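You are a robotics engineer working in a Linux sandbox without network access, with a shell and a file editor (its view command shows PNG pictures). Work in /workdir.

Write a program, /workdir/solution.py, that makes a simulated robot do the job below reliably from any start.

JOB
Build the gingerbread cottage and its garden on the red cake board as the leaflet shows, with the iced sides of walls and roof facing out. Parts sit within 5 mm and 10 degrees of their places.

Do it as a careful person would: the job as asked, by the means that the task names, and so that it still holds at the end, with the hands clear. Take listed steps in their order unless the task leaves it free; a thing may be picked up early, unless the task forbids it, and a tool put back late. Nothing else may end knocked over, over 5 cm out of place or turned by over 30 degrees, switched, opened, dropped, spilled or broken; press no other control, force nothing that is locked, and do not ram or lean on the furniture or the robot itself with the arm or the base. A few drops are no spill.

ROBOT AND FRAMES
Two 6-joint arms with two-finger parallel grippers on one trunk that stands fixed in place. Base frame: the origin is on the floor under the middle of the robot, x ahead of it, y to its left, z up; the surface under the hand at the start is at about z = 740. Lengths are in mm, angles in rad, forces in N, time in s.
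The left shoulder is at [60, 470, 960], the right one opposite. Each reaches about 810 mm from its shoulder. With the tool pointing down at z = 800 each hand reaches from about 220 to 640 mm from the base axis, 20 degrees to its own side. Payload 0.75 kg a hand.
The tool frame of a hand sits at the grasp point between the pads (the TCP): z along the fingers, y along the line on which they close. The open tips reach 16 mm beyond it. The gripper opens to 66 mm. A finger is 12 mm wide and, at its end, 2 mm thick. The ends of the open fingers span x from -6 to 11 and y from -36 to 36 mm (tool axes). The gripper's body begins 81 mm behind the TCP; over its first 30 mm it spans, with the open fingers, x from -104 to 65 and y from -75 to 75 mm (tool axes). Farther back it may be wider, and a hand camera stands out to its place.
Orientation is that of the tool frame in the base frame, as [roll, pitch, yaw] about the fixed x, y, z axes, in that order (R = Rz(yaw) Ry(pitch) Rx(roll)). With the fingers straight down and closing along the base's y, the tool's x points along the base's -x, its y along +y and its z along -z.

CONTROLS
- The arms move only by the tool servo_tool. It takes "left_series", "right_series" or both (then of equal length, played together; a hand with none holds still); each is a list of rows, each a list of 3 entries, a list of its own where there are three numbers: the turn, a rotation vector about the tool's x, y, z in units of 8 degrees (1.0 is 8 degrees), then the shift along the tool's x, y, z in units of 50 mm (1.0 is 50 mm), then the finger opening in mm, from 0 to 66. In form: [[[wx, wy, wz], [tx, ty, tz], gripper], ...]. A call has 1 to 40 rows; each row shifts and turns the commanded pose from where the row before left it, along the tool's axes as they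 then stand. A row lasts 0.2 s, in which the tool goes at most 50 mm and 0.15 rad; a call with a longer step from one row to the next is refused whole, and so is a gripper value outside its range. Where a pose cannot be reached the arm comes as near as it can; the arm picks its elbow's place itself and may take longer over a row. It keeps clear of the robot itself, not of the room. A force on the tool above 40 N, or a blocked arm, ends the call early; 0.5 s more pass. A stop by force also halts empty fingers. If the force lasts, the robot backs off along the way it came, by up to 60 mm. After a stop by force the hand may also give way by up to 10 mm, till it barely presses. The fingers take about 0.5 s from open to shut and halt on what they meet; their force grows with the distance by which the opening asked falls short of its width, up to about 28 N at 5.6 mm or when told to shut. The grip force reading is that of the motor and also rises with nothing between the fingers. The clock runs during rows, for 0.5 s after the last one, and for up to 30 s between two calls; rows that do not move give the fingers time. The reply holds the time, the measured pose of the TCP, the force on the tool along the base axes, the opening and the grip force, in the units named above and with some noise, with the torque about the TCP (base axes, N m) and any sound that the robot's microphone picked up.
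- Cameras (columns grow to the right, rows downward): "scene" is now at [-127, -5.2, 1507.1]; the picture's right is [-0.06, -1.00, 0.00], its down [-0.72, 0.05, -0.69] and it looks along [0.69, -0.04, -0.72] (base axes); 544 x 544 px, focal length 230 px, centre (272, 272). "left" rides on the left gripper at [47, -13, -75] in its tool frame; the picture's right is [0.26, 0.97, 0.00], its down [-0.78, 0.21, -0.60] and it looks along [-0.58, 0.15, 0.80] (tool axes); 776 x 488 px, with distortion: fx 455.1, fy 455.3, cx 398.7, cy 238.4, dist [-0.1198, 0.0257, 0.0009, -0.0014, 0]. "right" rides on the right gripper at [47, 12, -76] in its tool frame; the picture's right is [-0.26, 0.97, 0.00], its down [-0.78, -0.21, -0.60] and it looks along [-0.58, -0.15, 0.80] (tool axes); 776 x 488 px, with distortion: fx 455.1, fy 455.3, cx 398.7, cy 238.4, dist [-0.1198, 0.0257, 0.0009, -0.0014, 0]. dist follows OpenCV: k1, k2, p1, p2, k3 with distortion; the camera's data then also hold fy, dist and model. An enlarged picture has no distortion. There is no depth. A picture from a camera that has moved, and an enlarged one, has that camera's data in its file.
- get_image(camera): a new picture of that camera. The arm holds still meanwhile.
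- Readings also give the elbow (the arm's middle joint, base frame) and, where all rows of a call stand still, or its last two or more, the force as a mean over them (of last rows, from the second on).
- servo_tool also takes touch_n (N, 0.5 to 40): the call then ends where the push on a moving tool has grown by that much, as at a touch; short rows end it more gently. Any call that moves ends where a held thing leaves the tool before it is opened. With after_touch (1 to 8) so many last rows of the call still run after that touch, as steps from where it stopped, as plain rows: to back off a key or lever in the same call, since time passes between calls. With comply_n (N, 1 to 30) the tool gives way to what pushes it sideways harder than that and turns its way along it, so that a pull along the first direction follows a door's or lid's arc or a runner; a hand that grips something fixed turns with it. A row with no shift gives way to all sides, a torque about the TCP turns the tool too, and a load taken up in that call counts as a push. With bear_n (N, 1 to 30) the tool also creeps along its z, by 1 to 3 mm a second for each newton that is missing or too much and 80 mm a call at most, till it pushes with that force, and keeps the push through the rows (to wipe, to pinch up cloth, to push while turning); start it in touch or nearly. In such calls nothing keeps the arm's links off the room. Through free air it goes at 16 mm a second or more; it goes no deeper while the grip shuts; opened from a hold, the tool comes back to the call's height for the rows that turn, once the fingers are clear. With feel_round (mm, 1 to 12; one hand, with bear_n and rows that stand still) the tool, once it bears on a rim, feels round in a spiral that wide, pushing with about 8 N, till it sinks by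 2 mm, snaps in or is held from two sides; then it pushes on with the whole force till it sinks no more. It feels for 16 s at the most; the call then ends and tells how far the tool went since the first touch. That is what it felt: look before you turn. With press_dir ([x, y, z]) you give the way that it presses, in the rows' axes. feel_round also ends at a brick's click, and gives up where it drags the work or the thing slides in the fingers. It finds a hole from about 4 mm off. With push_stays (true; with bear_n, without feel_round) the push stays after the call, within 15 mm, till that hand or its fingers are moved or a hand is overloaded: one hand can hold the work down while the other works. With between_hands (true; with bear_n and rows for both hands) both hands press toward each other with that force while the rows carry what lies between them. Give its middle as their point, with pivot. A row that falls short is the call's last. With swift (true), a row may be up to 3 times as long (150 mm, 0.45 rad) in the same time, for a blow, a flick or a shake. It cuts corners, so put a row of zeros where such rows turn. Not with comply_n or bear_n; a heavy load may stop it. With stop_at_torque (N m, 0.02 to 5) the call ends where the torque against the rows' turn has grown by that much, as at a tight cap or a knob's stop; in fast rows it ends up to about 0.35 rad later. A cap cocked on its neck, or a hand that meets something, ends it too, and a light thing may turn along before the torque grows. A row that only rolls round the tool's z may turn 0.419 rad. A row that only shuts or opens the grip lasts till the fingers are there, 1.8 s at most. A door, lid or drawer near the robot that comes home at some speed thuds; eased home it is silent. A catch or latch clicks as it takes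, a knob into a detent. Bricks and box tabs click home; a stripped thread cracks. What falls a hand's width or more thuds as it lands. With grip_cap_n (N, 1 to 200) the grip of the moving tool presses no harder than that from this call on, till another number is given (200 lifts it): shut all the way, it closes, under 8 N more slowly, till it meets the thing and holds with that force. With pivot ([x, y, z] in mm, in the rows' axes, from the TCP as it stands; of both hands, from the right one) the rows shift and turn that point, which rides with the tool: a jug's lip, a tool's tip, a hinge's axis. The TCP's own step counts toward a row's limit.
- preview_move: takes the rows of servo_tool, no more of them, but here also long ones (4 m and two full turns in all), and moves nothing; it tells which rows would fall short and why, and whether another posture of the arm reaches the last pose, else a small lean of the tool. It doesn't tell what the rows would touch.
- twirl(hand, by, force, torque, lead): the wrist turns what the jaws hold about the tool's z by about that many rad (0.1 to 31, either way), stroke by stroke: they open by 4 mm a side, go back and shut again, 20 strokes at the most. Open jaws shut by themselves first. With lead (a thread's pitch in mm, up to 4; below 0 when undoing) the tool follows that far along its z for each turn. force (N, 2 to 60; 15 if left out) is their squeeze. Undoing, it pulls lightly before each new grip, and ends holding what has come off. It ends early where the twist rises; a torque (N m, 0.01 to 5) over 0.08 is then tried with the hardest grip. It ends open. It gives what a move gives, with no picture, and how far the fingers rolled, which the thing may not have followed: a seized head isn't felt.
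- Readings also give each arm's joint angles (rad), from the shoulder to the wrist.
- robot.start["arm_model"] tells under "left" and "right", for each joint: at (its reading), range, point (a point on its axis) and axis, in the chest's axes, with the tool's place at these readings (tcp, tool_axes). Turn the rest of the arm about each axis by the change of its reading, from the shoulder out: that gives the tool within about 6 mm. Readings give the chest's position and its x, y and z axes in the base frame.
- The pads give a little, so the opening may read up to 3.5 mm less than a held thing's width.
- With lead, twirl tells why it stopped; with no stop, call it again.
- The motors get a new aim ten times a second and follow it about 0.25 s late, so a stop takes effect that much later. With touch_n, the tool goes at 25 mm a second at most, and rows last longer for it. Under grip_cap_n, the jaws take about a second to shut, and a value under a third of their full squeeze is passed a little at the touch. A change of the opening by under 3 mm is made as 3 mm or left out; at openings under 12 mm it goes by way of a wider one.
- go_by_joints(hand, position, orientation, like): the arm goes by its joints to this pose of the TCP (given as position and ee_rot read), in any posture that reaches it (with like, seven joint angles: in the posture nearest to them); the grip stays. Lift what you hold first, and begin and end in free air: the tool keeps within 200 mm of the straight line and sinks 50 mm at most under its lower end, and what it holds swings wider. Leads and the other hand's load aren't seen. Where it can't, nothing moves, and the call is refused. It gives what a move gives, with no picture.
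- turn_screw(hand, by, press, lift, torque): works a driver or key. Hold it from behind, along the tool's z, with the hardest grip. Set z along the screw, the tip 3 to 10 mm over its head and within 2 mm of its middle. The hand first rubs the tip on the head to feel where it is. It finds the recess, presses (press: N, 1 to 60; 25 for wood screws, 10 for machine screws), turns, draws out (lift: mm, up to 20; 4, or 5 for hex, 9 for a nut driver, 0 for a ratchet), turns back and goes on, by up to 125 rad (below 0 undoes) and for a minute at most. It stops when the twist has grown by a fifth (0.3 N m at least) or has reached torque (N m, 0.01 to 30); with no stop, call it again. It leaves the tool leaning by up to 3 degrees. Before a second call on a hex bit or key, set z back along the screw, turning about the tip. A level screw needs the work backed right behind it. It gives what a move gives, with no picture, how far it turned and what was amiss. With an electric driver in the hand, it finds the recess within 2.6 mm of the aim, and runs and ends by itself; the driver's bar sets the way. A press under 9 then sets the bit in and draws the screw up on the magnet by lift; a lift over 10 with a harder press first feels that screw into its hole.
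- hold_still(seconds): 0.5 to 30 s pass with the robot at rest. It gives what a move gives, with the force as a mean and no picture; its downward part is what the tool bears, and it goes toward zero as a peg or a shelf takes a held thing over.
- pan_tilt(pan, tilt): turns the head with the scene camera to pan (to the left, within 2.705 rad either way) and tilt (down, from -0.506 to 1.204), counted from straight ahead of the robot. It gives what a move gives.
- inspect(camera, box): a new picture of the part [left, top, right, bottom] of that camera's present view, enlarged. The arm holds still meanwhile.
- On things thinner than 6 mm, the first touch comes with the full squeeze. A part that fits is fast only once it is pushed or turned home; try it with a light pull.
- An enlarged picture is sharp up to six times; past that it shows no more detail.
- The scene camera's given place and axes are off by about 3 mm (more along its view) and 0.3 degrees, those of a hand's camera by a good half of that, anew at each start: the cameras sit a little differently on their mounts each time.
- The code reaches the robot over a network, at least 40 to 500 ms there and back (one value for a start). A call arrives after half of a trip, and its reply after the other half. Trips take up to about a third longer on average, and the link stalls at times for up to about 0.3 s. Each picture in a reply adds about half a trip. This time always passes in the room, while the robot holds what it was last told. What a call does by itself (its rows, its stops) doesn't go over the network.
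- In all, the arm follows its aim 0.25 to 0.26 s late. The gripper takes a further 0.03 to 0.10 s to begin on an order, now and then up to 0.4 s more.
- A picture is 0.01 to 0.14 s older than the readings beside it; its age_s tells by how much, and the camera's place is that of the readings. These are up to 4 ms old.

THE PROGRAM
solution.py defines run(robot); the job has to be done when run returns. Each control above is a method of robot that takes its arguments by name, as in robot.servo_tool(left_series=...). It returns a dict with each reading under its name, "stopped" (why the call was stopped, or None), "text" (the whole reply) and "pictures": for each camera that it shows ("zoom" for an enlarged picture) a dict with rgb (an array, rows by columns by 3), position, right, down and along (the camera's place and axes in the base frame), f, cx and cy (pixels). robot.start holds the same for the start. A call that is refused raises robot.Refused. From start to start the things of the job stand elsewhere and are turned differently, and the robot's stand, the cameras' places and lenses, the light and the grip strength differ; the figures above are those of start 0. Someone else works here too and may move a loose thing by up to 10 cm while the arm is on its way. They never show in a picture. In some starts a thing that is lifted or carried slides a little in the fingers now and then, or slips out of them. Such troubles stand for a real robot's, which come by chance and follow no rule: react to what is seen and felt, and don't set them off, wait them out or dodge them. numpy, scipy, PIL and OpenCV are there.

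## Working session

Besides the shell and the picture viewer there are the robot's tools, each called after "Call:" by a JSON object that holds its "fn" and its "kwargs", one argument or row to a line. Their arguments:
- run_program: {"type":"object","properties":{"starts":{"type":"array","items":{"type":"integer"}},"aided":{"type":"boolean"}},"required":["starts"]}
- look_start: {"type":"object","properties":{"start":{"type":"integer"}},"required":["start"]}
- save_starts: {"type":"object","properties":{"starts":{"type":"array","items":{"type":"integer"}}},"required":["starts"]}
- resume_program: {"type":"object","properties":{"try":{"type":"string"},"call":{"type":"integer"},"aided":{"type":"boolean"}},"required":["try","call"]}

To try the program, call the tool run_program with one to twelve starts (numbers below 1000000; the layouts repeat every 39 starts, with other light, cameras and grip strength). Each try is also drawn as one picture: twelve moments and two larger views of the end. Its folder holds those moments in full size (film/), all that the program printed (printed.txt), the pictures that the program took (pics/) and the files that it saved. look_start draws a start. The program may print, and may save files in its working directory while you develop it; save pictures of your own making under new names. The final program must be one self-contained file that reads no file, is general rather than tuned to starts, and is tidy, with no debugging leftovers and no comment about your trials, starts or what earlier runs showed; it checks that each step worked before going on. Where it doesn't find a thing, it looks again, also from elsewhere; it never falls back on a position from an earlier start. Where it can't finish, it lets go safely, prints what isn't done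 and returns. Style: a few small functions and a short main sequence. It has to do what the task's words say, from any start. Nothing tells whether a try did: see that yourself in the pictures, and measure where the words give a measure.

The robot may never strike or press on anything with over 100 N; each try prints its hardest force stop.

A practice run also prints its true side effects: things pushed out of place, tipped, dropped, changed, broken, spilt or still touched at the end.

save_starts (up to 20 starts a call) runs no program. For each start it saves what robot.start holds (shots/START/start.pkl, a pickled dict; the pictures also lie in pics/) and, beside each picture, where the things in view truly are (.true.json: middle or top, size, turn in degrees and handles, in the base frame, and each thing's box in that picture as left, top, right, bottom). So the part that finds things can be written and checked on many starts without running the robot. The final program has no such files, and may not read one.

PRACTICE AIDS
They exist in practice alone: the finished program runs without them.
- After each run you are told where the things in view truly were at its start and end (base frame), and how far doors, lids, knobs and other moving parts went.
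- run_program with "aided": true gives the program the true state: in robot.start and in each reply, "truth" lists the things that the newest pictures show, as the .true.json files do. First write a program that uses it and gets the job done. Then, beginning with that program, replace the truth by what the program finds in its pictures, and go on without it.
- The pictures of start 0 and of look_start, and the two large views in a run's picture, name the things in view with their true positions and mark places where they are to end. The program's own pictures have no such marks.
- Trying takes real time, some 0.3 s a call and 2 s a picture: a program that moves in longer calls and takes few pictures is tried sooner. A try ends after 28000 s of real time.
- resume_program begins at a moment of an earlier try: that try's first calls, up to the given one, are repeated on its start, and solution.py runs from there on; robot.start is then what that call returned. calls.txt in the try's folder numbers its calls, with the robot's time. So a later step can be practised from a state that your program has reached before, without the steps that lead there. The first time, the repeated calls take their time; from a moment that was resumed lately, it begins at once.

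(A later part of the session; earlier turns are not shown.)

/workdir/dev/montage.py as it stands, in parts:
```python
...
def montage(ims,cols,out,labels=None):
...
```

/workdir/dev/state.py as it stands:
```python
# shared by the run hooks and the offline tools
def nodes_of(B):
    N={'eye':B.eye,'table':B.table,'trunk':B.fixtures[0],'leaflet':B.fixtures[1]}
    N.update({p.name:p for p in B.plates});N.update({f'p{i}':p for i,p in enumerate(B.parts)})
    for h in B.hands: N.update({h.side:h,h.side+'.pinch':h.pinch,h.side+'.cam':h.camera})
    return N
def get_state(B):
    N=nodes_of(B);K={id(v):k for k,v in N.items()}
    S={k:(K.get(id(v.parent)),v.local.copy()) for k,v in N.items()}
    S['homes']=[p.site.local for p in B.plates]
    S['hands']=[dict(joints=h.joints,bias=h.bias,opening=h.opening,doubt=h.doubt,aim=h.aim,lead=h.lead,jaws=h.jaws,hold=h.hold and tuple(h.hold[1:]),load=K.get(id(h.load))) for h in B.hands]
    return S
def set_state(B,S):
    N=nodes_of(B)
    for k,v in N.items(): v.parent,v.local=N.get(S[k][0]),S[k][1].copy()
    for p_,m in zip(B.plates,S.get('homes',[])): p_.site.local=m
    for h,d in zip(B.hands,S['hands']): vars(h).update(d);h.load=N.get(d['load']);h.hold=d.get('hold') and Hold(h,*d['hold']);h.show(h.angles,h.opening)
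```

View /workdir/tmp/a.png

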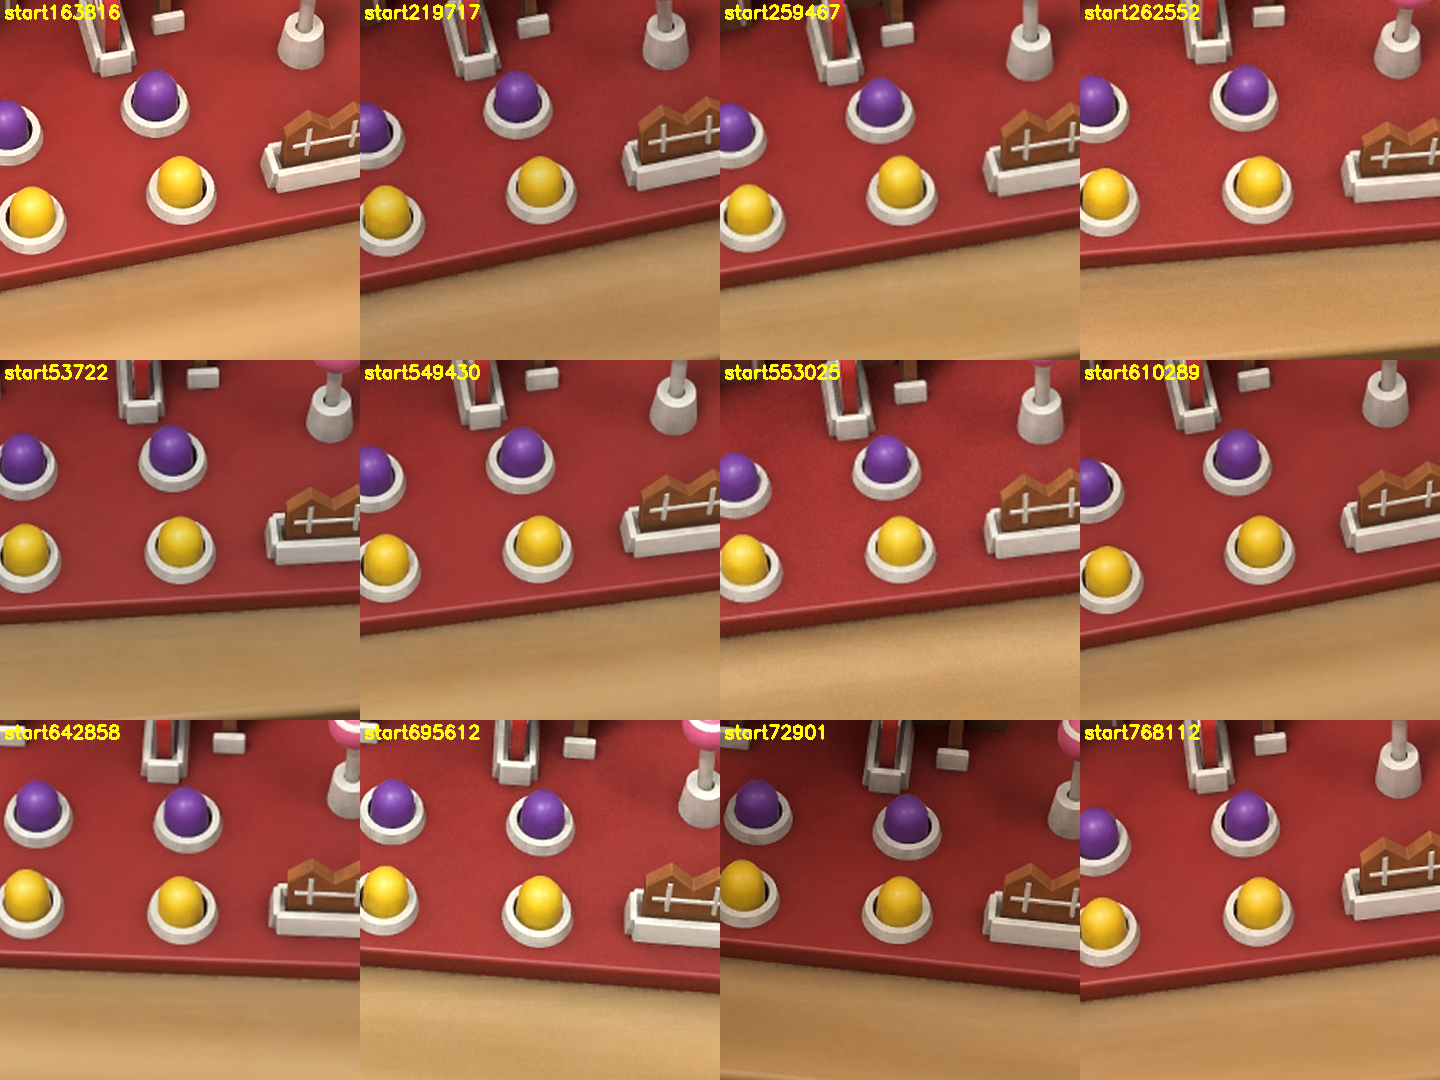

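```bash
cd /workdir && cat > dev/endpics2.py <<'E'
import sys,glob,json;sys.path.insert(0,'/workdir/dev')
from rec import *
ims=[];labs=[]
for d in sorted(glob.glob(f'/workdir/runs/{sys.argv[1]}_*')):
    fs=sorted(glob.glob(d+'/pics/*_zoom.png'),key=lambda f:int(f.split('/')[-1].split('_')[0]))
    fs=[f for f in fs if cv2.imread(f).shape[1]==544][-19:]
    for k in map(int,sys.argv[2].split(',')):
        ims.append(cv2.resize(cv2.imread(fs[k]),(250,250),interpolation=cv2.INTER_AREA));labs.append(d.split('start')[-1]+':'+fs[k].split('/')[-1].split('_')[0])
montage(ims,6,'/workdir/tmp/b.png',labs)
E
python dev/endpics2.py 026 11,12; ls runs/026_start53722/pics | sort -n | tail -50 | tr '\n' ' '; grep -n "left the tool" runs/026_start53722/calls.txt | head; tail -5 runs/026_start53722/calls.txt; cat runs/026_start53722/printed.txt
```

```text
1446_zoom.json 1446_zoom.png 1447_zoom.json 1447_zoom.png 1451_zoom.json 1451_zoom.png 1452_zoom.json 1452_zoom.png 1453_zoom.json 1453_zoom.png 1455_zoom.json 1455_zoom.png 1456_zoom.json 1456_zoom.png 1457_zoom.json 1457_zoom.png 1460_zoom.json 1460_zoom.png 1461_zoom.json 1461_zoom.png 1462_zoom.json 1462_zoom.png 1463_zoom.json 1463_zoom.png 1467_zoom.json 1467_zoom.png 1468_zoom.json 1468_zoom.png 1469_zoom.json 1469_zoom.png 1470_zoom.json 1470_zoom.png 1471_zoom.json 1471_zoom.png 1472_zoom.json 1472_zoom.png 1473_zoom.json 1473_zoom.png 1474_zoom.json 1474_zoom.png 1475_zoom.json 1475_zoom.png 1476_zoom.json 1476_zoom.png 1477_zoom.json 1477_zoom.png 1478_zoom.json 1478_zoom.png 1479_zoom.json 1479_zoom.png 1412 1868.3 s inspect
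1413 1868.5 s inspect
1414 1868.7 s inspect
1415 1868.9 s inspect
1416 1869.1 s inspect
Setback: stopped in row 10 (left hand): the held thing left the tool; the commanded pose is now the measured one.
All parts are in their places.
```

View /workdir/tmp/b.png

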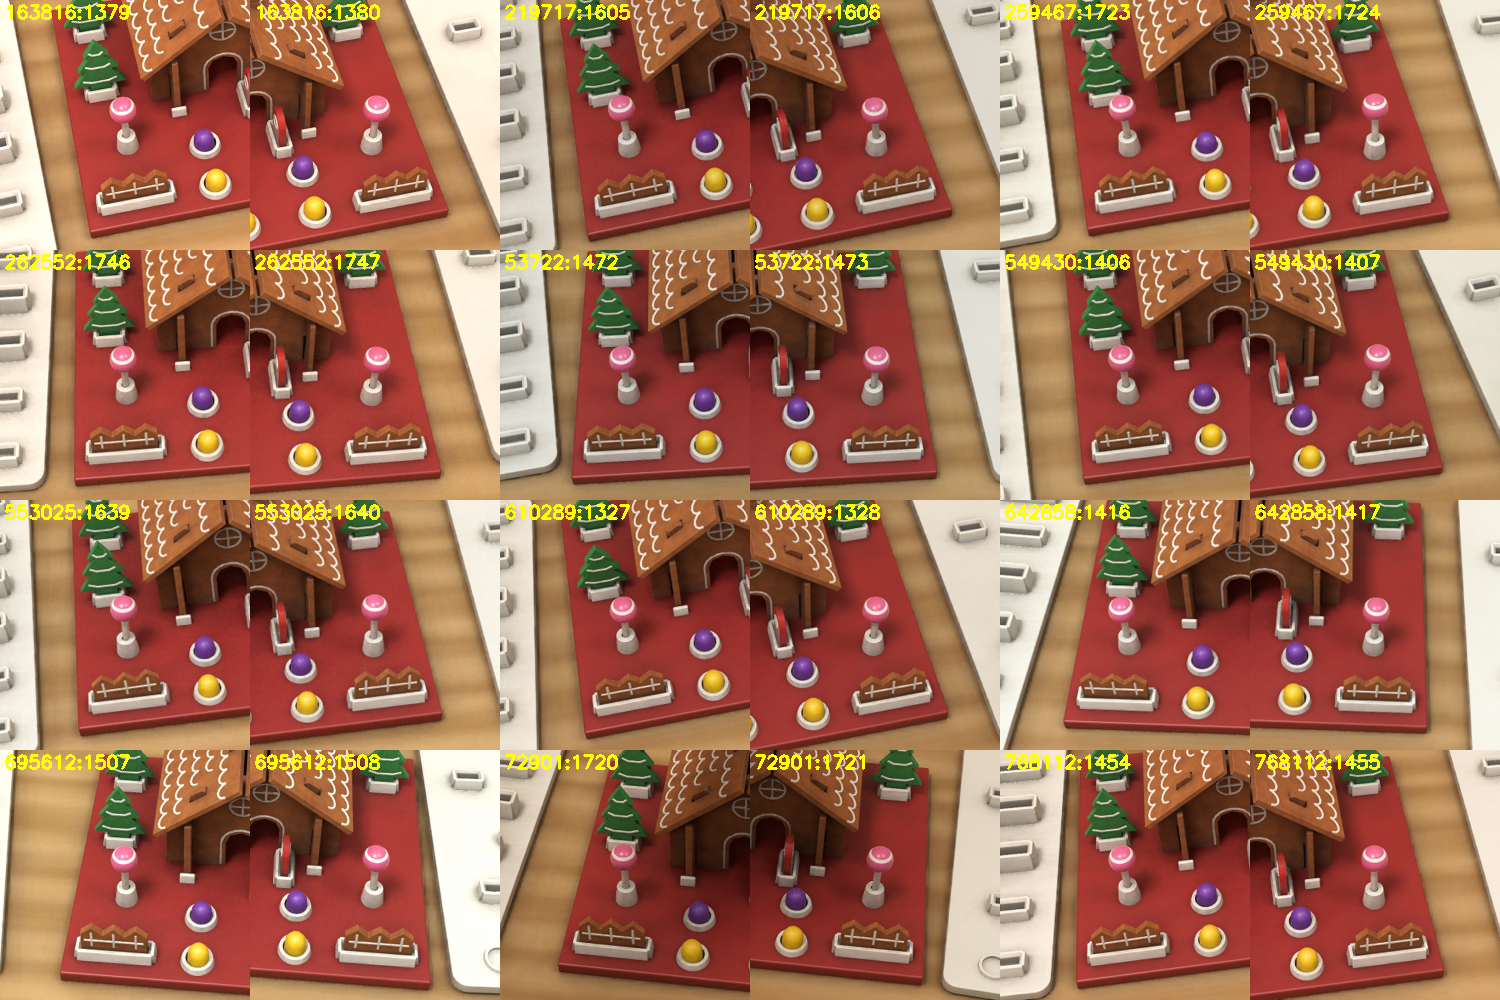

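```bash
cd /workdir && head -30 runs/026_start53722/calls.txt; awk '{print $4}' runs/026_start53722/calls.txt | sort | uniq -c; grep -v "servo_tool$\|inspect$\|get_image$\|pan_tilt$\|preview_move$" runs/026_start53722/calls.txt | head -20; cat runs/026_start53722/pics/1400_*.json | head -40; ls runs/026_start53722/film
```

```text
1 5.1 s servo_tool
2 7.7 s servo_tool
3 7.8 s inspect
4 8.0 s inspect
5 8.2 s inspect
6 8.4 s inspect
7 12.2 s servo_tool
8 12.3 s inspect
9 12.4 s inspect
10 16.1 s servo_tool
11 19.5 s servo_tool
12 19.6 s inspect
13 19.7 s inspect
14 23.4 s servo_tool
15 23.4 s inspect
16 23.6 s inspect
17 23.9 s inspect
18 24.0 s inspect
19 24.2 s inspect
20 24.4 s inspect
21 24.7 s inspect
22 24.9 s inspect
23 25.1 s inspect
24 25.2 s inspect
25 25.4 s inspect
26 25.6 s inspect
27 32.4 s servo_tool
28 32.4 s inspect
29 32.5 s inspect
30 41.5 s servo_tool
    768 inspect
    648 servo_tool
{"position": [-128.5, -7.5, 1505.0], "right": [-0.0949, -0.9955, 0.0], "down": [-0.7386, 0.0704, -0.6705], "along": [0.6674, -0.0636, -0.7419], "f": 2682.5, "cx": -384.3, "cy": 367.4, "age_s": 0.094}00_0s.png
01_57s.png
02_114s.png
03_201s.png
04_323s.png
05_447s.png
06_686s.png
07_895s.png
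08_1101s.png
09_1364s.png
10_1593s.png
11_1869s.png
```

View /workdir/runs/026_start53722/film.png

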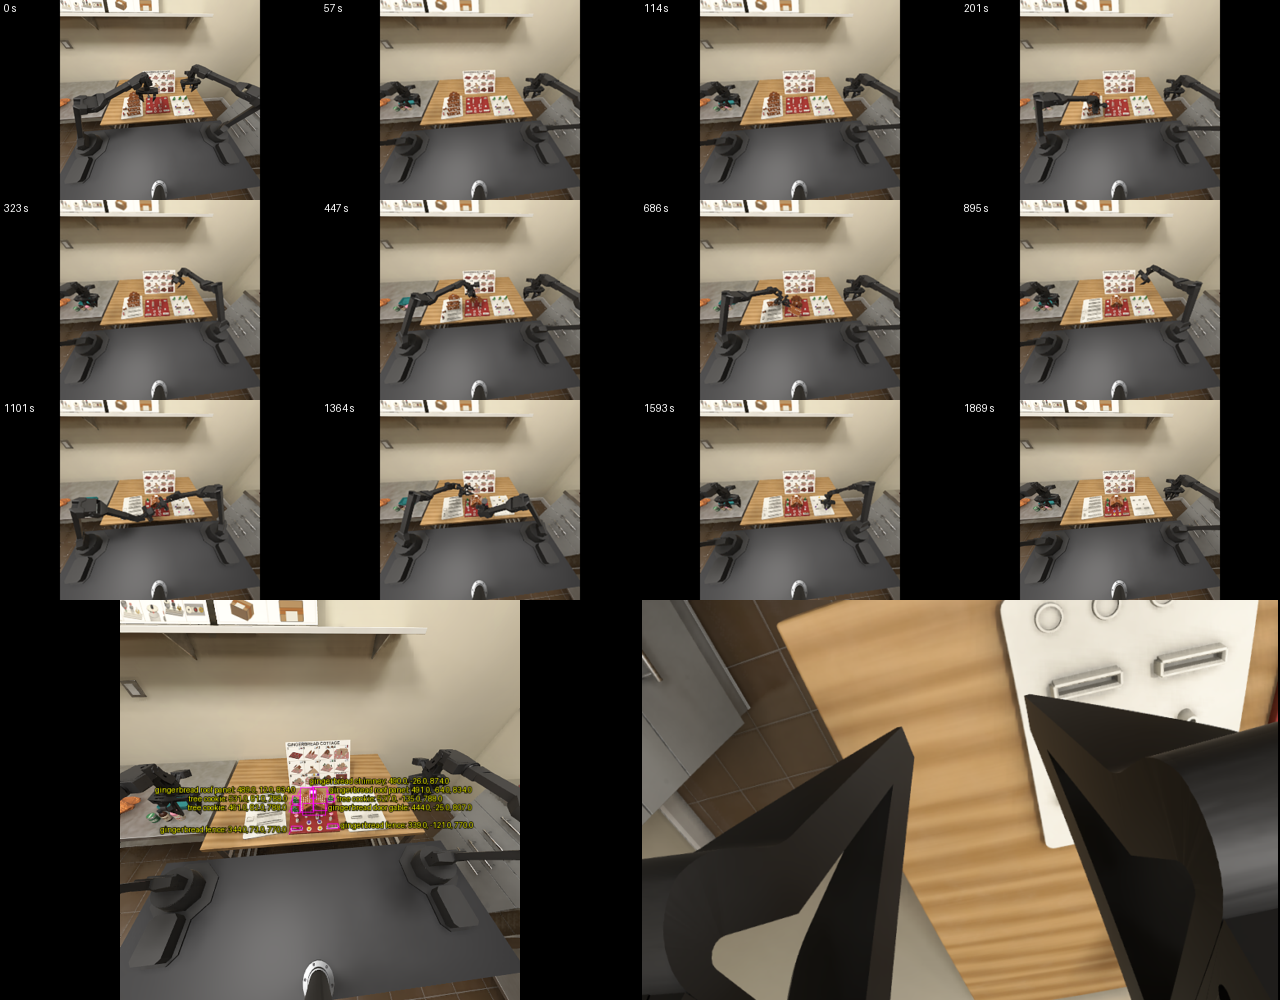

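```bash
cd /workdir && cat src/g_skills.py
```

```text
# ---------------------------------------------------------------- skills

IN_REACH = 441
Gait = namedtuple('Gait', 'stride pace lift')
DRAWING, CARRYING, CREEPING = Gait(18, 5, -1.5), Gait(22, 5, 9), Gait(150, 2, 0)


def foot(part, site):
    """The points of a part that go into a site first."""
    heights = part.shape.cloud @ site.way_out
    return thinned(part.shape.cloud[heights < heights.min() + 5], 6)


def misfit(part, site):
    """How high each point of a part's foot is over its seat, and how far the foot is off its way in."""
    points = foot(part, site)
    offsets = apply(inv(upright_seat(part, site)) @ part.pose, points) - points
    heights = offsets @ site.way_out
    return heights, norm(offsets - np.outer(heights, site.way_out), axis=1).max()


def upright_seat(part, site, height=0):
    """The pose at this height over a seat; a round part keeps its turn about its own axis."""
    seat = site.seat(height)
    return frame(seat[:3, 2], part.pose[:3, 0], seat[:3, 3]) if part.is_round else seat


def tool_over(site, part, hand, height):
    return upright_seat(part, site, height) @ inv(part.pose) @ hand.pose


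def is_seated(bench, part, site):
    if not part.parent or bench.holder(part):
        return False
    if part.is_round:
        heights, aside = misfit(part, site)
        return heights.max() < 3.2 and aside < 4 and part.pose[2, 2] > 0.98
    middle = shift(*part.shape.middle)
    distances, degrees = gap(site.pose @ part.turns @ middle, part.pose @ middle)
    return distances.min() < 4.2 and degrees.min() < 6.5


def see(bench, part, hands, leeway=None):
    if bench.look(part, hands, leeway) < DOUBTFUL:
        raise Setback(f'the {part.name} is not where it was thought to be')


def approach(bench, part, hold, onlookers):
    """Brings open fingers from their standoff round a part by sight."""
    hand, play = hold.hand, min((hold.opening - hold.width) / 4, 2)
    sag, planned = hand.sag, part.points
    for back in (22, *((14, 12) if play < 2 else ()), 0, 0, 0):
        see(bench, part, [hand, *onlookers])
        distance, degrees = gap(hand.pose @ shift(*PAD), part.pose @ hold.tool @ shift(*PAD))
        is_blocked = hand.pressing(sag) > 11.5
        if distance < (4.5 if is_blocked else play) and degrees < 4:
            return
        if is_blocked and distance < 10 or not onlookers and part.strayed(planned) > 7:
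            raise Setback(f'the {part.name} does not lie as it was thought to')
        hand.home_in(part.pose @ hold.tool @ shift(z=-back))


def close_on(bench, part, hold, onlookers=()):
    """Goes to a part and shuts the fingers on it; backs away where that fails."""
    hand = hold.hand
    hand.hold = hold
    hand.grip(hold.opening)
    bench.travel(hand, part.pose @ hold.tool @ shift(z=-STANDOFF))
    standoff = hand.pose
    try:
        approach(bench, part, hold, onlookers)
        hand.grip(0)
        if not hold.width - 4.5 < hand.opening < hold.width + 3:
            raise Setback(f'the fingers missed the {part.name}')
    except Setback:
        part.shun(hold.tool)
        hand.grip(hold.opening)
        hand.steer(standoff)
        raise


def take(bench, part, hold, onlookers=()):
    close_on(bench, part, hold, onlookers)
    hand = hold.hand
    hand.load, hand.pinch.local = part, shift(*PAD)
    part.put(hand.pose @ inv(hold.tool), hand.pinch)


def let_go(hand):
    """Opens the fingers and draws them away."""
    hand.load = None
    hand.grip(hand.hold.opening)
    hand.steer(hand.pose @ shift(z=-STANDOFF))


def pick_up(bench, part, hold):
    lift, part.home = way_out(part), (part.parent, part.local)
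    take(bench, part, hold)
    hold.hand.steer(shift(*lift) @ hold.hand.pose)


def hand_over(bench, part, meeting, hold):
    giver = hold.hand.other
    bench.travel(giver, meeting)
    see(bench, part, [giver])
    take(bench, part, hold, [giver])
    let_go(giver)


def line_up(bench, part, hand, site, hands):
    """Brings a part's foot just over the mouth of a site, and tells whether it is near enough to go on."""
    for above in (12, 6, 4, 4, 4, 4, 4):
        points = apply(inv(hand.pose) @ part.pose, foot(part, site))
        hand.home_in(tool_over(site, part, hand, site.stroke + above), points, site.pose[:3, :3] @ site.way_out)
        see(bench, part, hands)
        heights, aside = misfit(part, site)
        if aside < site.play and heights.mean() < site.stroke + 8:
            break
    return aside < site.play + 2


def stir(hand, radius):
    """Goes round a small level circle and back to its middle, and keeps pressing as before."""
    circle = turn(Z, np.arange(0, 361, 30))[:, :3, 0] * radius
    hand.follow(hand.angles_for(pose(position=[*circle, 0 * X]) @ hand.pose), pace=3)


def dip(bench, part, hand, site, hands):
    """Dips a stick into its bore by the shoulder alone, which strays only along a known arc. Stirs it off the rim."""
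    swing = np.eye(6)[1] / 1000
    rise = (tool_pose(hand.side, hand.angles - swing) @ inv(hand.pose) @ part.pose - part.pose)[:3, 3]
    mouth = Site(site.parent, site.local @ shift(z=site.stroke - 1.5), 1.5, unit(rise) @ site.pose[:3, :3], site.play)
    line_up(bench, part, hand, mouth, hands)
    hand.follow([hand.angles + swing * (misfit(part, mouth)[0].mean() + 4) / norm(rise)], pace=4)
    for radius in (0, 1.5, 2.5):
        if radius:
            stir(hand, radius)
        see(bench, part, hands)
        heights, aside = misfit(part, site)
        if heights.mean() < site.stroke - 2 or aside > 3.5:
            return aside < 3


def lower(bench, part, hand, site, hands):
    """Lowers a part in steps, with a look and a correction at each. Tells whether it got deep enough to settle."""
    (heights, aside), stalls, enough = misfit(part, site), 0, np.clip(0.55 * site.stroke, 2.2 + site.play, 7)
    while (heights.mean() > 2 or heights.max() > min(enough, 4.5)) and stalls < 3 and aside < 4:
        before = heights.mean()
        height = max(before - (6 if stalls else 22), -1)
        hand.steer(tool_over(site, part, hand, height), pace=5)
        see(bench, part, hands)
        heights, aside = misfit(part, site)
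        if heights.mean() > min(height + 4, before - 2):
            stalls += 3 if heights.mean() > site.stroke - 1.5 else 1
    return aside < 4 and heights.max() <= enough


def enter(bench, part, hand, site, hands):
    """Gets a held part from over a site down into it, and starts afresh where it catches."""
    sag, step = hand.sag, (bench, part, hand, site, hands)
    for _ in range(3):
        if (dip if site.play < 0.75 else line_up)(*step) and lower(*step):
            return
        hand.unwind(sag)
    raise Setback(f'the {part.name} has caught on its way in')


def ease_in(bench, part, hand, site):
    """Sets a held part into a site by sight and lets go."""
    bench.travel(hand, site.seat(site.stroke + HOVER) @ inv(part.pose) @ hand.pose)
    hands = bench.watch(part, tool_over(site, part, hand, site.stroke / 2))
    try:
        see(bench, part, hands)
        enter(bench, part, hand, site, hands)
    except Setback:
        hand.steer(tool_over(site, part, hand, site.stroke + HOVER))
        raise
    part.put(part.pose, site.parent)
    let_go(hand)
    see(bench, part, hands, JUST_LET_GO)


def set_down(bench, hand):
    """Lays a held part as low as it will lie on a bare spot of the tray."""
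    part, obstacles = hand.load, Obstacles(bench.bodies(hand))
    held = inv(hand.pose) @ part.pose
    load, middle = apply(held, thinned(part.shape.cloud, 9)), apply(held, [part.shape.middle])
    tools = random_poses(bench.tray.centre + RANDOM.uniform(-90, 90, (8000, 3)))
    tools[:, 2, 3] += TABLE + PLATE + 2 - apply(tools, load)[..., 2].min(1)
    costs = hand.strain(tools) + hand.strain(shift(z=LIFT) @ tools) + apply(tools, middle)[:, 0, 2] / 8
    for tool in tools[np.argsort(costs)[:np.isfinite(costs).sum()]]:
        is_bare = obstacles.room(apply(shift(z=6) @ tool, load), 0) > 6
        if is_bare and obstacles.room(*hand.hull(tool, hand.hold.opening)) > 1:
            bench.travel(hand, shift(z=LIFT) @ tool)
            hand.steer(tool, pace=5)
            part.put(part.pose, bench.tray)
            return let_go(hand)


def notice_losses(bench):
    """Fingers that have shut fully have lost their part. It is first looked for where it came from."""
    for hand in bench.hands:
        if hand.load and hand.opening < 1.5:
            if hand.load.rides_on(hand):
                hand.load.parent, hand.load.local = hand.load.home
            hand.load = None
            hand.steer(shift(z=30) @ hand.pose)


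def advance(bench, part, site):
    """Takes a part one stage nearer to a site. A grasp that only leads back to where it came from is shunned."""
    holder = bench.holder(part)
    plan, site = bench.plan(part, site)
    bench.park(plan.hold.hand.other)
    if not holder:
        return pick_up(bench, part, plan.hold)
    part.put(holder.pose @ inv(plan.hold.tool), holder.pinch)
    if plan.taker:
        return hand_over(bench, part, plan.meeting, plan.taker)
    if site.parent is part.home[0] and gap(site.local, part.home[1])[0] < 5:
        part.shun(holder.hold.tool)
    ease_in(bench, part, holder, site)


@contextmanager
def retrying(bench):
    try:
        yield
    except bench.troubles as trouble:
        print(f'Setback: {trouble}.')


def install(bench, part, site, is_done=is_seated):
    """Works on a part till it is seen to sit in a site. After a setback it looks more closely."""
    setbacks, is_upset = 0, False
    for _ in range(25):
        try:
            notice_losses(bench)
            if is_upset and setbacks % 4 == 0 and bench.holder(part):
                set_down(bench, bench.holder(part))
            bench.find(part, closely=is_upset)
            if is_done(bench, part, site):
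                return
            advance(bench, part, site)
            is_upset = False
        except bench.troubles as trouble:
            print(f'Setback: {trouble}.')
            setbacks, is_upset = setbacks + 1, True
            if setbacks > 10:
                break
    raise Setback(f'the {part.name} could not be set in its place')


def drag(bench, plate, goal, gait):
    """Slides a plate by a handle in strides, and bears its front up or down by the gait's lift meanwhile."""
    hold = bench.handle(plate, goal)
    hand = hold.hand
    bench.park(hand.other)
    close_on(bench, plate, hold)
    start, sag, end = hand.pose, hand.sag, goal @ inv(plate.pose) @ hand.pose
    try:
        for tool in [start, start, *straight(start, end, int(gap(start, end)[0] / gait.stride) + 2)]:
            hand.steer(shift(z=gait.lift) @ tool, gait.pace)
        hand.steer(end, gait.pace)
        hand.unwind(sag, rows=10)
    finally:
        plate.local = shift(*(hand.pose - start)[:2, 3]) @ plate.local
        let_go(hand)


def is_on_plate(bench, part, site):
    return part.parent in bench.plates


def clear_way(bench, plate, goal):
    """Puts up the loose parts that a plate would meet on its way to a goal."""
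    ways = np.linspace(0, (goal - plate.pose)[:3, 3], 10)
    for part in bench.parts:
        if part.parent is bench.table and bench.lies_on(plate, part.centre - ways, part.shape.radius + 5).any():
            install(bench, part, [*bench.stopovers(part), part.site][0], is_on_plate)


def slide(bench, plate, x, gait, slack=20):
    """Slides a plate to this distance from the robot, or home if that is nearer. The board also goes inward a bit."""
    home = plate.site.pose
    nearer = max(home[0, 3] - x, 0)
    goal = shift(-nearer, -np.sign(home[1, 3]) * min(nearer / 3, 14) * (plate is bench.board)) @ home
    if gap(plate.pose, goal)[0] > slack - 3:
        clear_way(bench, plate, goal)
    for _ in range(6):
        with retrying(bench):
            bench.park(*bench.hands)
            bench.find_plate(plate)
            if gap(plate.pose, goal)[0] < slack:
                return
            drag(bench, plate, goal, gait)
    print(f'The {plate.name} would not slide to its place.')


def install_all(bench, parts):
    for part in parts:
        install(bench, part, part.site)


def all_stand(bench, parts):
    for part in parts:
        with retrying(bench):
            bench.find(part)
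    return all(is_seated(bench, part, part.site) for part in parts)


def plant(bench, parts, pushes=4):
    """Sets the garden's parts with the board in reach and eases that back; anew where one tips on the way."""
    board = bench.board
    slide(bench, board, IN_REACH, DRAWING, slack=15)
    install_all(bench, parts)
    if not pushes:
        return print('The board stays drawn near, since the garden tips when it is pushed back.')
    slide(bench, board, max(board.pose[0, 3], board.site.pose[0, 3] - 25), CREEPING)
    if not all_stand(bench, parts):
        plant(bench, parts, pushes - 1)


def build(bench):
    """Follows the leaflet. The board is drawn by its front rings, so their gumdrops come when it is back."""
    parts = bench.parts
    all_stand(bench, parts)
    slide(bench, bench.board, IN_REACH, DRAWING, slack=15)
    install_all(bench, parts[:2])
    slide(bench, bench.rack, IN_REACH, DRAWING)
    install_all(bench, parts[2:8])
    slide(bench, bench.rack, np.inf, CARRYING)
    plant(bench, parts[8:-2])
    install_all(bench, parts[-2:])
    with retrying(bench):
        bench.park(*bench.hands)
    install_all(bench, [part for part in parts if not any(part in other.site.bearers for other in parts)])


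def finish(bench):
    """Empties and parks the hands, and tells what isn't done."""
    for hand in bench.hands:
        with suppress(*bench.troubles):
            if hand.load:
                set_down(bench, hand)
        with suppress(*bench.troubles):
            bench.park(hand)
    missing = [part.name for part in bench.parts if not is_seated(bench, part, part.site)]
    print('Not in place: ' + ', '.join(missing) + '.' if missing else 'All parts are in their places.')


def run(robot):
    bench = Bench(robot)
    try:
        bench.survey()
        for hand in bench.hands:
            bench.calibrate(hand)
        build(bench)
    except bench.troubles as trouble:
        print(f'Stopped: {trouble}.')
    finish(bench)
```

```bash
cd /workdir && python - <<'E'
L=[l.split() for l in open('runs/026_start53722/calls.txt')]
t0=0;out=[];run=0
for n,t,_,k in L:
    t=float(t)
    if k=='inspect': run+=1
    else:
        if run: out.append(f'i{run}');run=0
        out.append(f'[{n}:{t-t0:.1f}]')
    t0=t
s=' '.join(out)
import textwrap
print(s[:14000])
E
ls runs/026_start53722/pics/*.png | wc -l; ls runs/026_start53722/pics | sort -n | head -20
```

```text
[1:5.1] [2:2.6] i4 [7:3.8] i2 [10:3.7] [11:3.4] i2 [14:3.7] i12 [27:6.8] i2 [30:9.0] i1 [32:6.5] i4 [37:5.7] i1 [39:7.4] i2 [42:11.3] i1 [44:7.1] i2 [47:11.9] i1 [49:6.6] i2 [52:12.1] i1 [54:5.2] i2 [57:10.8] i1 [59:1.3] [60:7.5] i2 [63:2.4] [64:1.7] [65:1.2] i2 [68:2.6] [69:1.2] i2 [72:2.6] [73:1.5] [74:1.2] [75:0.9] [76:2.4] [77:2.6] [78:2.5] [79:1.8] [80:2.6] [81:1.5] [82:2.8] [83:7.6] i2 [86:4.0] [87:4.3] i2 [90:2.6] [91:1.4] i2 [94:2.4] [95:1.2] [96:1.0] [97:0.9] [98:1.0] i2 [101:2.8] [102:2.6] i2 [105:6.6] [106:1.6] [107:4.5] i3 [111:2.1] [112:1.4] [113:1.1] [114:1.2] [115:1.2] i3 [119:2.0] [120:1.1] [121:1.3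] i3 [125:2.9] i3 [129:1.6] [130:2.9] i5 [136:6.9] [137:8.8] [138:2.7] i2 [141:2.4] [142:1.0] [143:0.9] i2 [146:2.0] [147:1.0] [148:0.9] [149:1.0] i2 [152:2.8] [153:2.4] i2 [156:10.0] [157:5.9] [158:6.8] i3 [162:2.0] [163:1.2] [164:1.3] i3 [168:1.3] i3 [172:1.5] [173:1.0] i3 [177:1.3] [178:1.3] [179:1.2] i3 [183:2.9] i3 [187:1.6] [188:2.9] i4 [193:7.8] [194:6.2] i1 [196:1.3] [197:4.3] i2 [200:2.6] [201:1.2] [202:0.9] [203:1.2] [204:1.0] i2 [207:2.2] [208:1.2] [209:0.9] i2 [212:2.8] [213:1.4] [214:0.9] [215:1.0] [216:2.2] [217:2.5] [218:2.2] [219:1.3] [220:2.6] [221:1.2] [222:2.5] [223:4.4] i2 [226:2.9] [227:4.6] i2 [230:2.6] [231:1.3] [232:1.0] i2 [235:2.2] [236:0.9] i2 [239:2.7] [240:2.7] [241:2.2] [242:4.6] i3 [246:2.0] [247:6.1] i2 [250:13.0] [251:3.2] i2 [254:2.4] [255:1.2] [256:0.9] [257:1.0] [258:0.9] i2 [261:2.2] [262:1.0] [263:1.0] [264:0.9] [265:1.0] i2 [268:2.7] [269:2.5] i2 [272:3.9] [273:7.8] i3 [277:1.8] [278:1.2] [279:1.0] [280:0.9] i3 [284:1.9] [285:1.6] i3 [289:1.9] i3 [293:2.8] i3 [297:2.7] i3 [301:2.8] i3 [305:2.0] i3 [309:2.4] [310:3.0] i5 [316:9.9] [317:3.0] i2 [320:2.6] [321:1.1] [322:1.0] i2 [325:2.4] [326:1.1] [327:1.0] i2 [330:2.6] [331:2.5] i2 [334:7.9] i2 [337:2.8] [338:4.4] i3 [342:2.8] [343:1.1] [344:1.0] [345:0.9] i3 [349:2.3] [350:1.0] [351:0.9] [352:1.0] [353:1.1] i3 [357:1.3] i3 [361:1.3] [362:2.8] [363:1.2] [364:2.7] i2 [367:5.4] [368:8.8] [369:1.7] [370:3.9] i3 [374:2.5] [375:1.2] i3 [379:1.9] [380:1.1] [381:1.0] [382:1.2] i3 [386:3.5] i3 [390:2.7] i3 [394:2.8] i3 [398:1.8] i3 [402:1.6] [403:2.8] i5 [409:7.9] [410:2.6] [411:4.7] i2 [414:2.4] i2 [417:1.9] [418:1.0] i2 [421:2.8] [422:2.4] i2 [425:6.8] [426:1.6] [427:4.2] i3 [431:2.2] [432:1.2] i3 [436:1.7] i3 [440:2.5] i3 [444:2.4] [445:2.8] i4 [450:6.1] [451:4.2] i5 [457:6.7] i2 [460:2.6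] [461:1.1] [462:1.0] i2 [465:2.0] [466:1.0] i2 [469:2.9] [470:2.3] i2 [473:5.0] i2 [476:2.8] [477:4.4] i3 [481:2.8] [482:1.3] i3 [486:2.6] [487:1.0] [488:0.9] i3 [492:1.4] [493:0.9] [494:1.0] i3 [498:1.3] [499:2.6] [500:1.2] [501:2.7] i2 [504:4.8] [505:4.0] [506:1.8] [507:6.5] i3 [511:2.3] [512:1.6] i3 [516:1.6] i3 [520:3.2] i3 [524:1.6] i3 [528:2.0] [529:2.8] i5 [535:6.2] [536:2.5] [537:3.4] i2 [540:2.4] [541:1.2] [542:1.0] [543:0.9] i2 [546:2.2] [547:1.0] i2 [550:2.8] [551:2.4] i2 [554:10.2] [555:3.6] [556:1.8] [557:4.4] i3 [561:2.5] [562:1.2] i3 [566:1.7] [567:0.9] [568:1.0] [569:0.9] [570:1.1] i3 [574:1.4] [575:1.0] i3 [579:3.0] i3 [583:1.6] [584:2.8] i5 [590:7.2] [591:4.4] i4 [596:2.5] [597:4.8] i2 [600:2.6] [601:1.1] [602:1.1] [603:1.0] [604:0.9] i2 [607:2.2] [608:1.1] [609:1.0] [610:0.9] i2 [613:2.8] [614:2.4] i2 [617:4.8] [618:7.1] i3 [622:2.4] [623:1.2] i3 [627:2.1] [628:1.1] [629:1.0] [630:0.9] i3 [634:1.6] [635:1.1] i3 [639:1.4] i3 [643:3.0] i3 [647:2.4] [648:3.0] i4 [653:5.2] [654:6.4] i1 [656:1.1] [657:4.4] i2 [660:2.6] [661:1.4] [662:0.9] [663:1.2] i2 [666:2.0] i2 [669:3.0] [670:2.4] [671:1.1] [672:1.4] [673:2.9] [674:2.4] [675:2.0] [676:2.6] [677:1.6] [678:2.7] [679:4.5] i3 [683:4.3] [684:5.4] i2 [687:2.5] [688:1.1] [689:1.0] i2 [692:2.2] [693:1.2] i2 [696:3.1] [697:2.6] i2 [700:11.0] [701:2.9] i2 [704:2.2] [705:6.7] i3 [709:2.6] [710:1.2] [711:0.9] [712:1.0] [713:1.0] i3 [717:2.7] [718:1.5] [719:1.2] [720:1.0] [721:0.9] i3 [725:1.4] [726:2.7] [727:1.2] [728:2.8] i2 [731:6.5] [732:4.2] [733:1.8] [734:6.8] i3 [738:2.1] [739:1.1] i3 [743:2.0] [744:1.2] [745:1.2] [746:1.1] [747:1.2] i3 [751:3.1] i3 [755:2.5] [756:3.0] i5 [762:8.0] [763:2.5] [764:6.1] i2 [767:2.7] [768:1.2] [769:0.9] i2 [772:2.3] [773:1.1] [774:1.0] i2 [777:2.9] [778:2.4] i2 [781:6.7] i2 [784:7.1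] i3 [788:2.7] [789:1.2] [790:0.9] [791:1.0] i3 [795:2.5] [796:1.0] [797:0.9] [798:1.0] [799:1.0] i3 [803:1.5] [804:0.9] [805:1.0] i3 [809:1.5] [810:2.5] [811:1.2] [812:2.7] i2 [815:6.6] [816:8.2] [817:1.8] [818:5.9] i3 [822:2.0] [823:1.2] i3 [827:1.6] [828:1.2] [829:1.2] [830:0.9] [831:1.0] i3 [835:3.0] i3 [839:2.1] [840:2.7] i5 [846:7.0] [847:2.6] [848:4.1] i2 [851:2.5] [852:1.1] [853:1.0] i2 [856:2.2] i2 [859:2.6] [860:2.5] i2 [863:2.7] [864:1.8] [865:4.7] i3 [869:2.2] [870:1.3] i3 [874:2.1] [875:1.1] i3 [879:3.1] i3 [883:2.2] [884:2.7] i5 [890:13.5] [891:1.2] [892:4.3] i2 [895:2.6] [896:1.2] [897:0.9] i2 [900:2.3] [901:0.9] [902:1.0] [903:1.0] [904:0.9] i2 [907:2.8] [908:2.5] i2 [911:8.1] [912:6.4] i3 [916:2.0] [917:1.2] [918:1.1] i3 [922:1.6] i3 [926:1.7] i3 [930:1.7] [931:1.2] [932:0.9] i3 [936:1.4] [937:1.2] [938:0.9] i3 [942:1.5] [943:0.9] [944:1.0] [945:0.9] i3 [949:1.7] [950:1.1] [951:1.0] i3 [955:2.9] i3 [959:2.3] i3 [963:2.1] [964:2.7] i5 [970:6.1] [971:6.9] i4 [976:13.2] i2 [979:2.5] [980:1.1] [981:1.0] i2 [984:2.2] [985:1.0] [986:1.1] [987:1.0] [988:0.9] i2 [991:2.8] [992:2.6] i2 [995:5.9] [996:6.1] i3 [1000:2.0] [1001:0.9] [1002:1.0] [1003:1.1] i3 [1007:1.8] i3 [1011:2.4] i3 [1015:4.7] i3 [1019:5.4] i3 [1023:1.6] [1024:1.7] i3 [1028:1.8] [1029:0.9] [1030:1.2] i3 [1034:2.8] i3 [1038:4.8] i3 [1042:3.0] i3 [1046:1.6] [1047:2.8] i4 [1052:6.0] [1053:5.3] i5 [1059:6.7] [1060:4.6] i2 [1063:2.4] [1064:1.2] [1065:1.0] i2 [1068:2.2] [1069:1.0] [1070:1.0] i2 [1073:2.8] [1074:2.6] i2 [1077:9.4] [1078:8.7] i3 [1082:1.8] [1083:1.2] i3 [1087:1.8] i3 [1091:2.7] i3 [1095:1.9] i3 [1099:3.1] i3 [1103:1.8] i3 [1107:2.9] [1108:3.0] i5 [1114:13.0] [1115:4.7] i2 [1118:2.7] [1119:1.1] [1120:1.0] i2 [1123:2.5] [1124:0.9] i2 [1127:2.6] [1128:2.5] i2 [1131:3.3] [1132:5.2] i3 [1136:1.6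] [1137:1.0] i3 [1141:1.4] [1142:1.0] [1143:1.1] i3 [1147:1.8] i3 [1151:2.4] i3 [1155:2.0] [1156:2.8] i5 [1162:4.8] [1163:4.7] i4 [1168:1.9] [1169:8.4] i2 [1172:11.0] [1173:8.2] i2 [1176:2.6] [1177:1.0] [1178:1.0] i2 [1181:2.4] [1182:1.0] i2 [1185:3.2] [1186:2.6] i2 [1189:9.7] [1190:1.6] [1191:5.6] i3 [1195:2.4] [1196:1.6] i3 [1200:1.4] i3 [1204:2.1] i3 [1208:2.4] [1209:2.8] i5 [1215:8.7] [1216:9.1] i2 [1219:2.4] [1220:1.2] [1221:0.9] i2 [1224:2.2] [1225:1.2] i2 [1228:2.8] [1229:2.6] i2 [1232:8.6] [1233:5.3] i3 [1237:2.0] [1238:1.2] i3 [1242:2.0] [1243:1.2] [1244:1.0] [1245:0.9] [1246:1.0] i3 [1250:2.8] i3 [1254:2.1] i3 [1258:2.4] [1259:2.8] i4 [1264:5.1] [1265:7.7] i15 [1281:10.5] i2 [1284:2.6] [1285:1.4] [1286:1.4] [1287:1.0] i2 [1290:2.1] [1291:1.2] [1292:1.2] i2 [1295:1.4] [1296:1.0] i2 [1299:2.7] [1300:2.6] i2 [1303:5.6] [1304:4.8] i3 [1308:2.0] [1309:1.3] i3 [1313:1.6] [1314:1.4] [1315:1.1] [1316:1.0] [1317:0.9] i3 [1321:1.4] [1322:1.1] [1323:1.2] [1324:1.0] i3 [1328:2.5] i3 [1332:2.5] [1333:3.1] i5 [1339:4.6] [1340:5.6] i4 [1345:11.9] i2 [1348:2.6] [1349:1.6] [1350:1.1] i2 [1353:2.4] [1354:1.1] [1355:1.2] [1356:1.2] [1357:0.9] i2 [1360:2.8] [1361:2.5] i2 [1364:5.1] [1365:6.8] i3 [1369:2.0] [1370:1.1] [1371:1.0] [1372:0.9] [1373:1.0] i3 [1377:1.7] i3 [1381:1.6] [1382:1.1] i3 [1386:1.3] [1387:1.0] [1388:1.2] i3 [1392:2.8] i3 [1396:2.0] [1397:2.7] i4 [1402:6.4] [1403:8.2]
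771
000_left.json
000_left.png
000_right.json
000_right.png
000_scene.json
000_scene.png
004_zoom.json
004_zoom.png
005_zoom.json
005_zoom.png
006_zoom.json
006_zoom.png
007_zoom.json
007_zoom.png
010_zoom.json
010_zoom.png
011_zoom.json
011_zoom.png
015_zoom.json
015_zoom.png
```

```bash
cd /workdir && cat > dev/callpics.py <<'E'
# callpics.py RUNDIR n0 n1 : pictures of the inspect calls n0..n1
import sys,glob;sys.path.insert(0,'/workdir/dev')
from rec import *
d='/workdir/runs/'+sys.argv[1]
C=[int(l.split()[0]) for l in open(d+'/calls.txt') if 'inspect' in l]
fs=sorted(glob.glob(d+'/pics/*_zoom.png'),key=lambda f:int(f.split('/')[-1].split('_')[0]))
ims=[];labs=[]
for c,f in zip(C,fs):
    if int(sys.argv[2])<=c<=int(sys.argv[3]):
        im=cv2.imread(f);s=360/max(im.shape[:2]);im=cv2.resize(im,None,fx=s,fy=s,interpolation=cv2.INTER_AREA)
        o=np.zeros((360,360,3),np.uint8);o[:im.shape[0],:im.shape[1]]=im;ims.append(o);labs.append(str(c))
montage(ims,4,'/workdir/tmp/b.png',labs)
E
python dev/callpics.py 026_start53722 232 272
```

```text
(no output)
```

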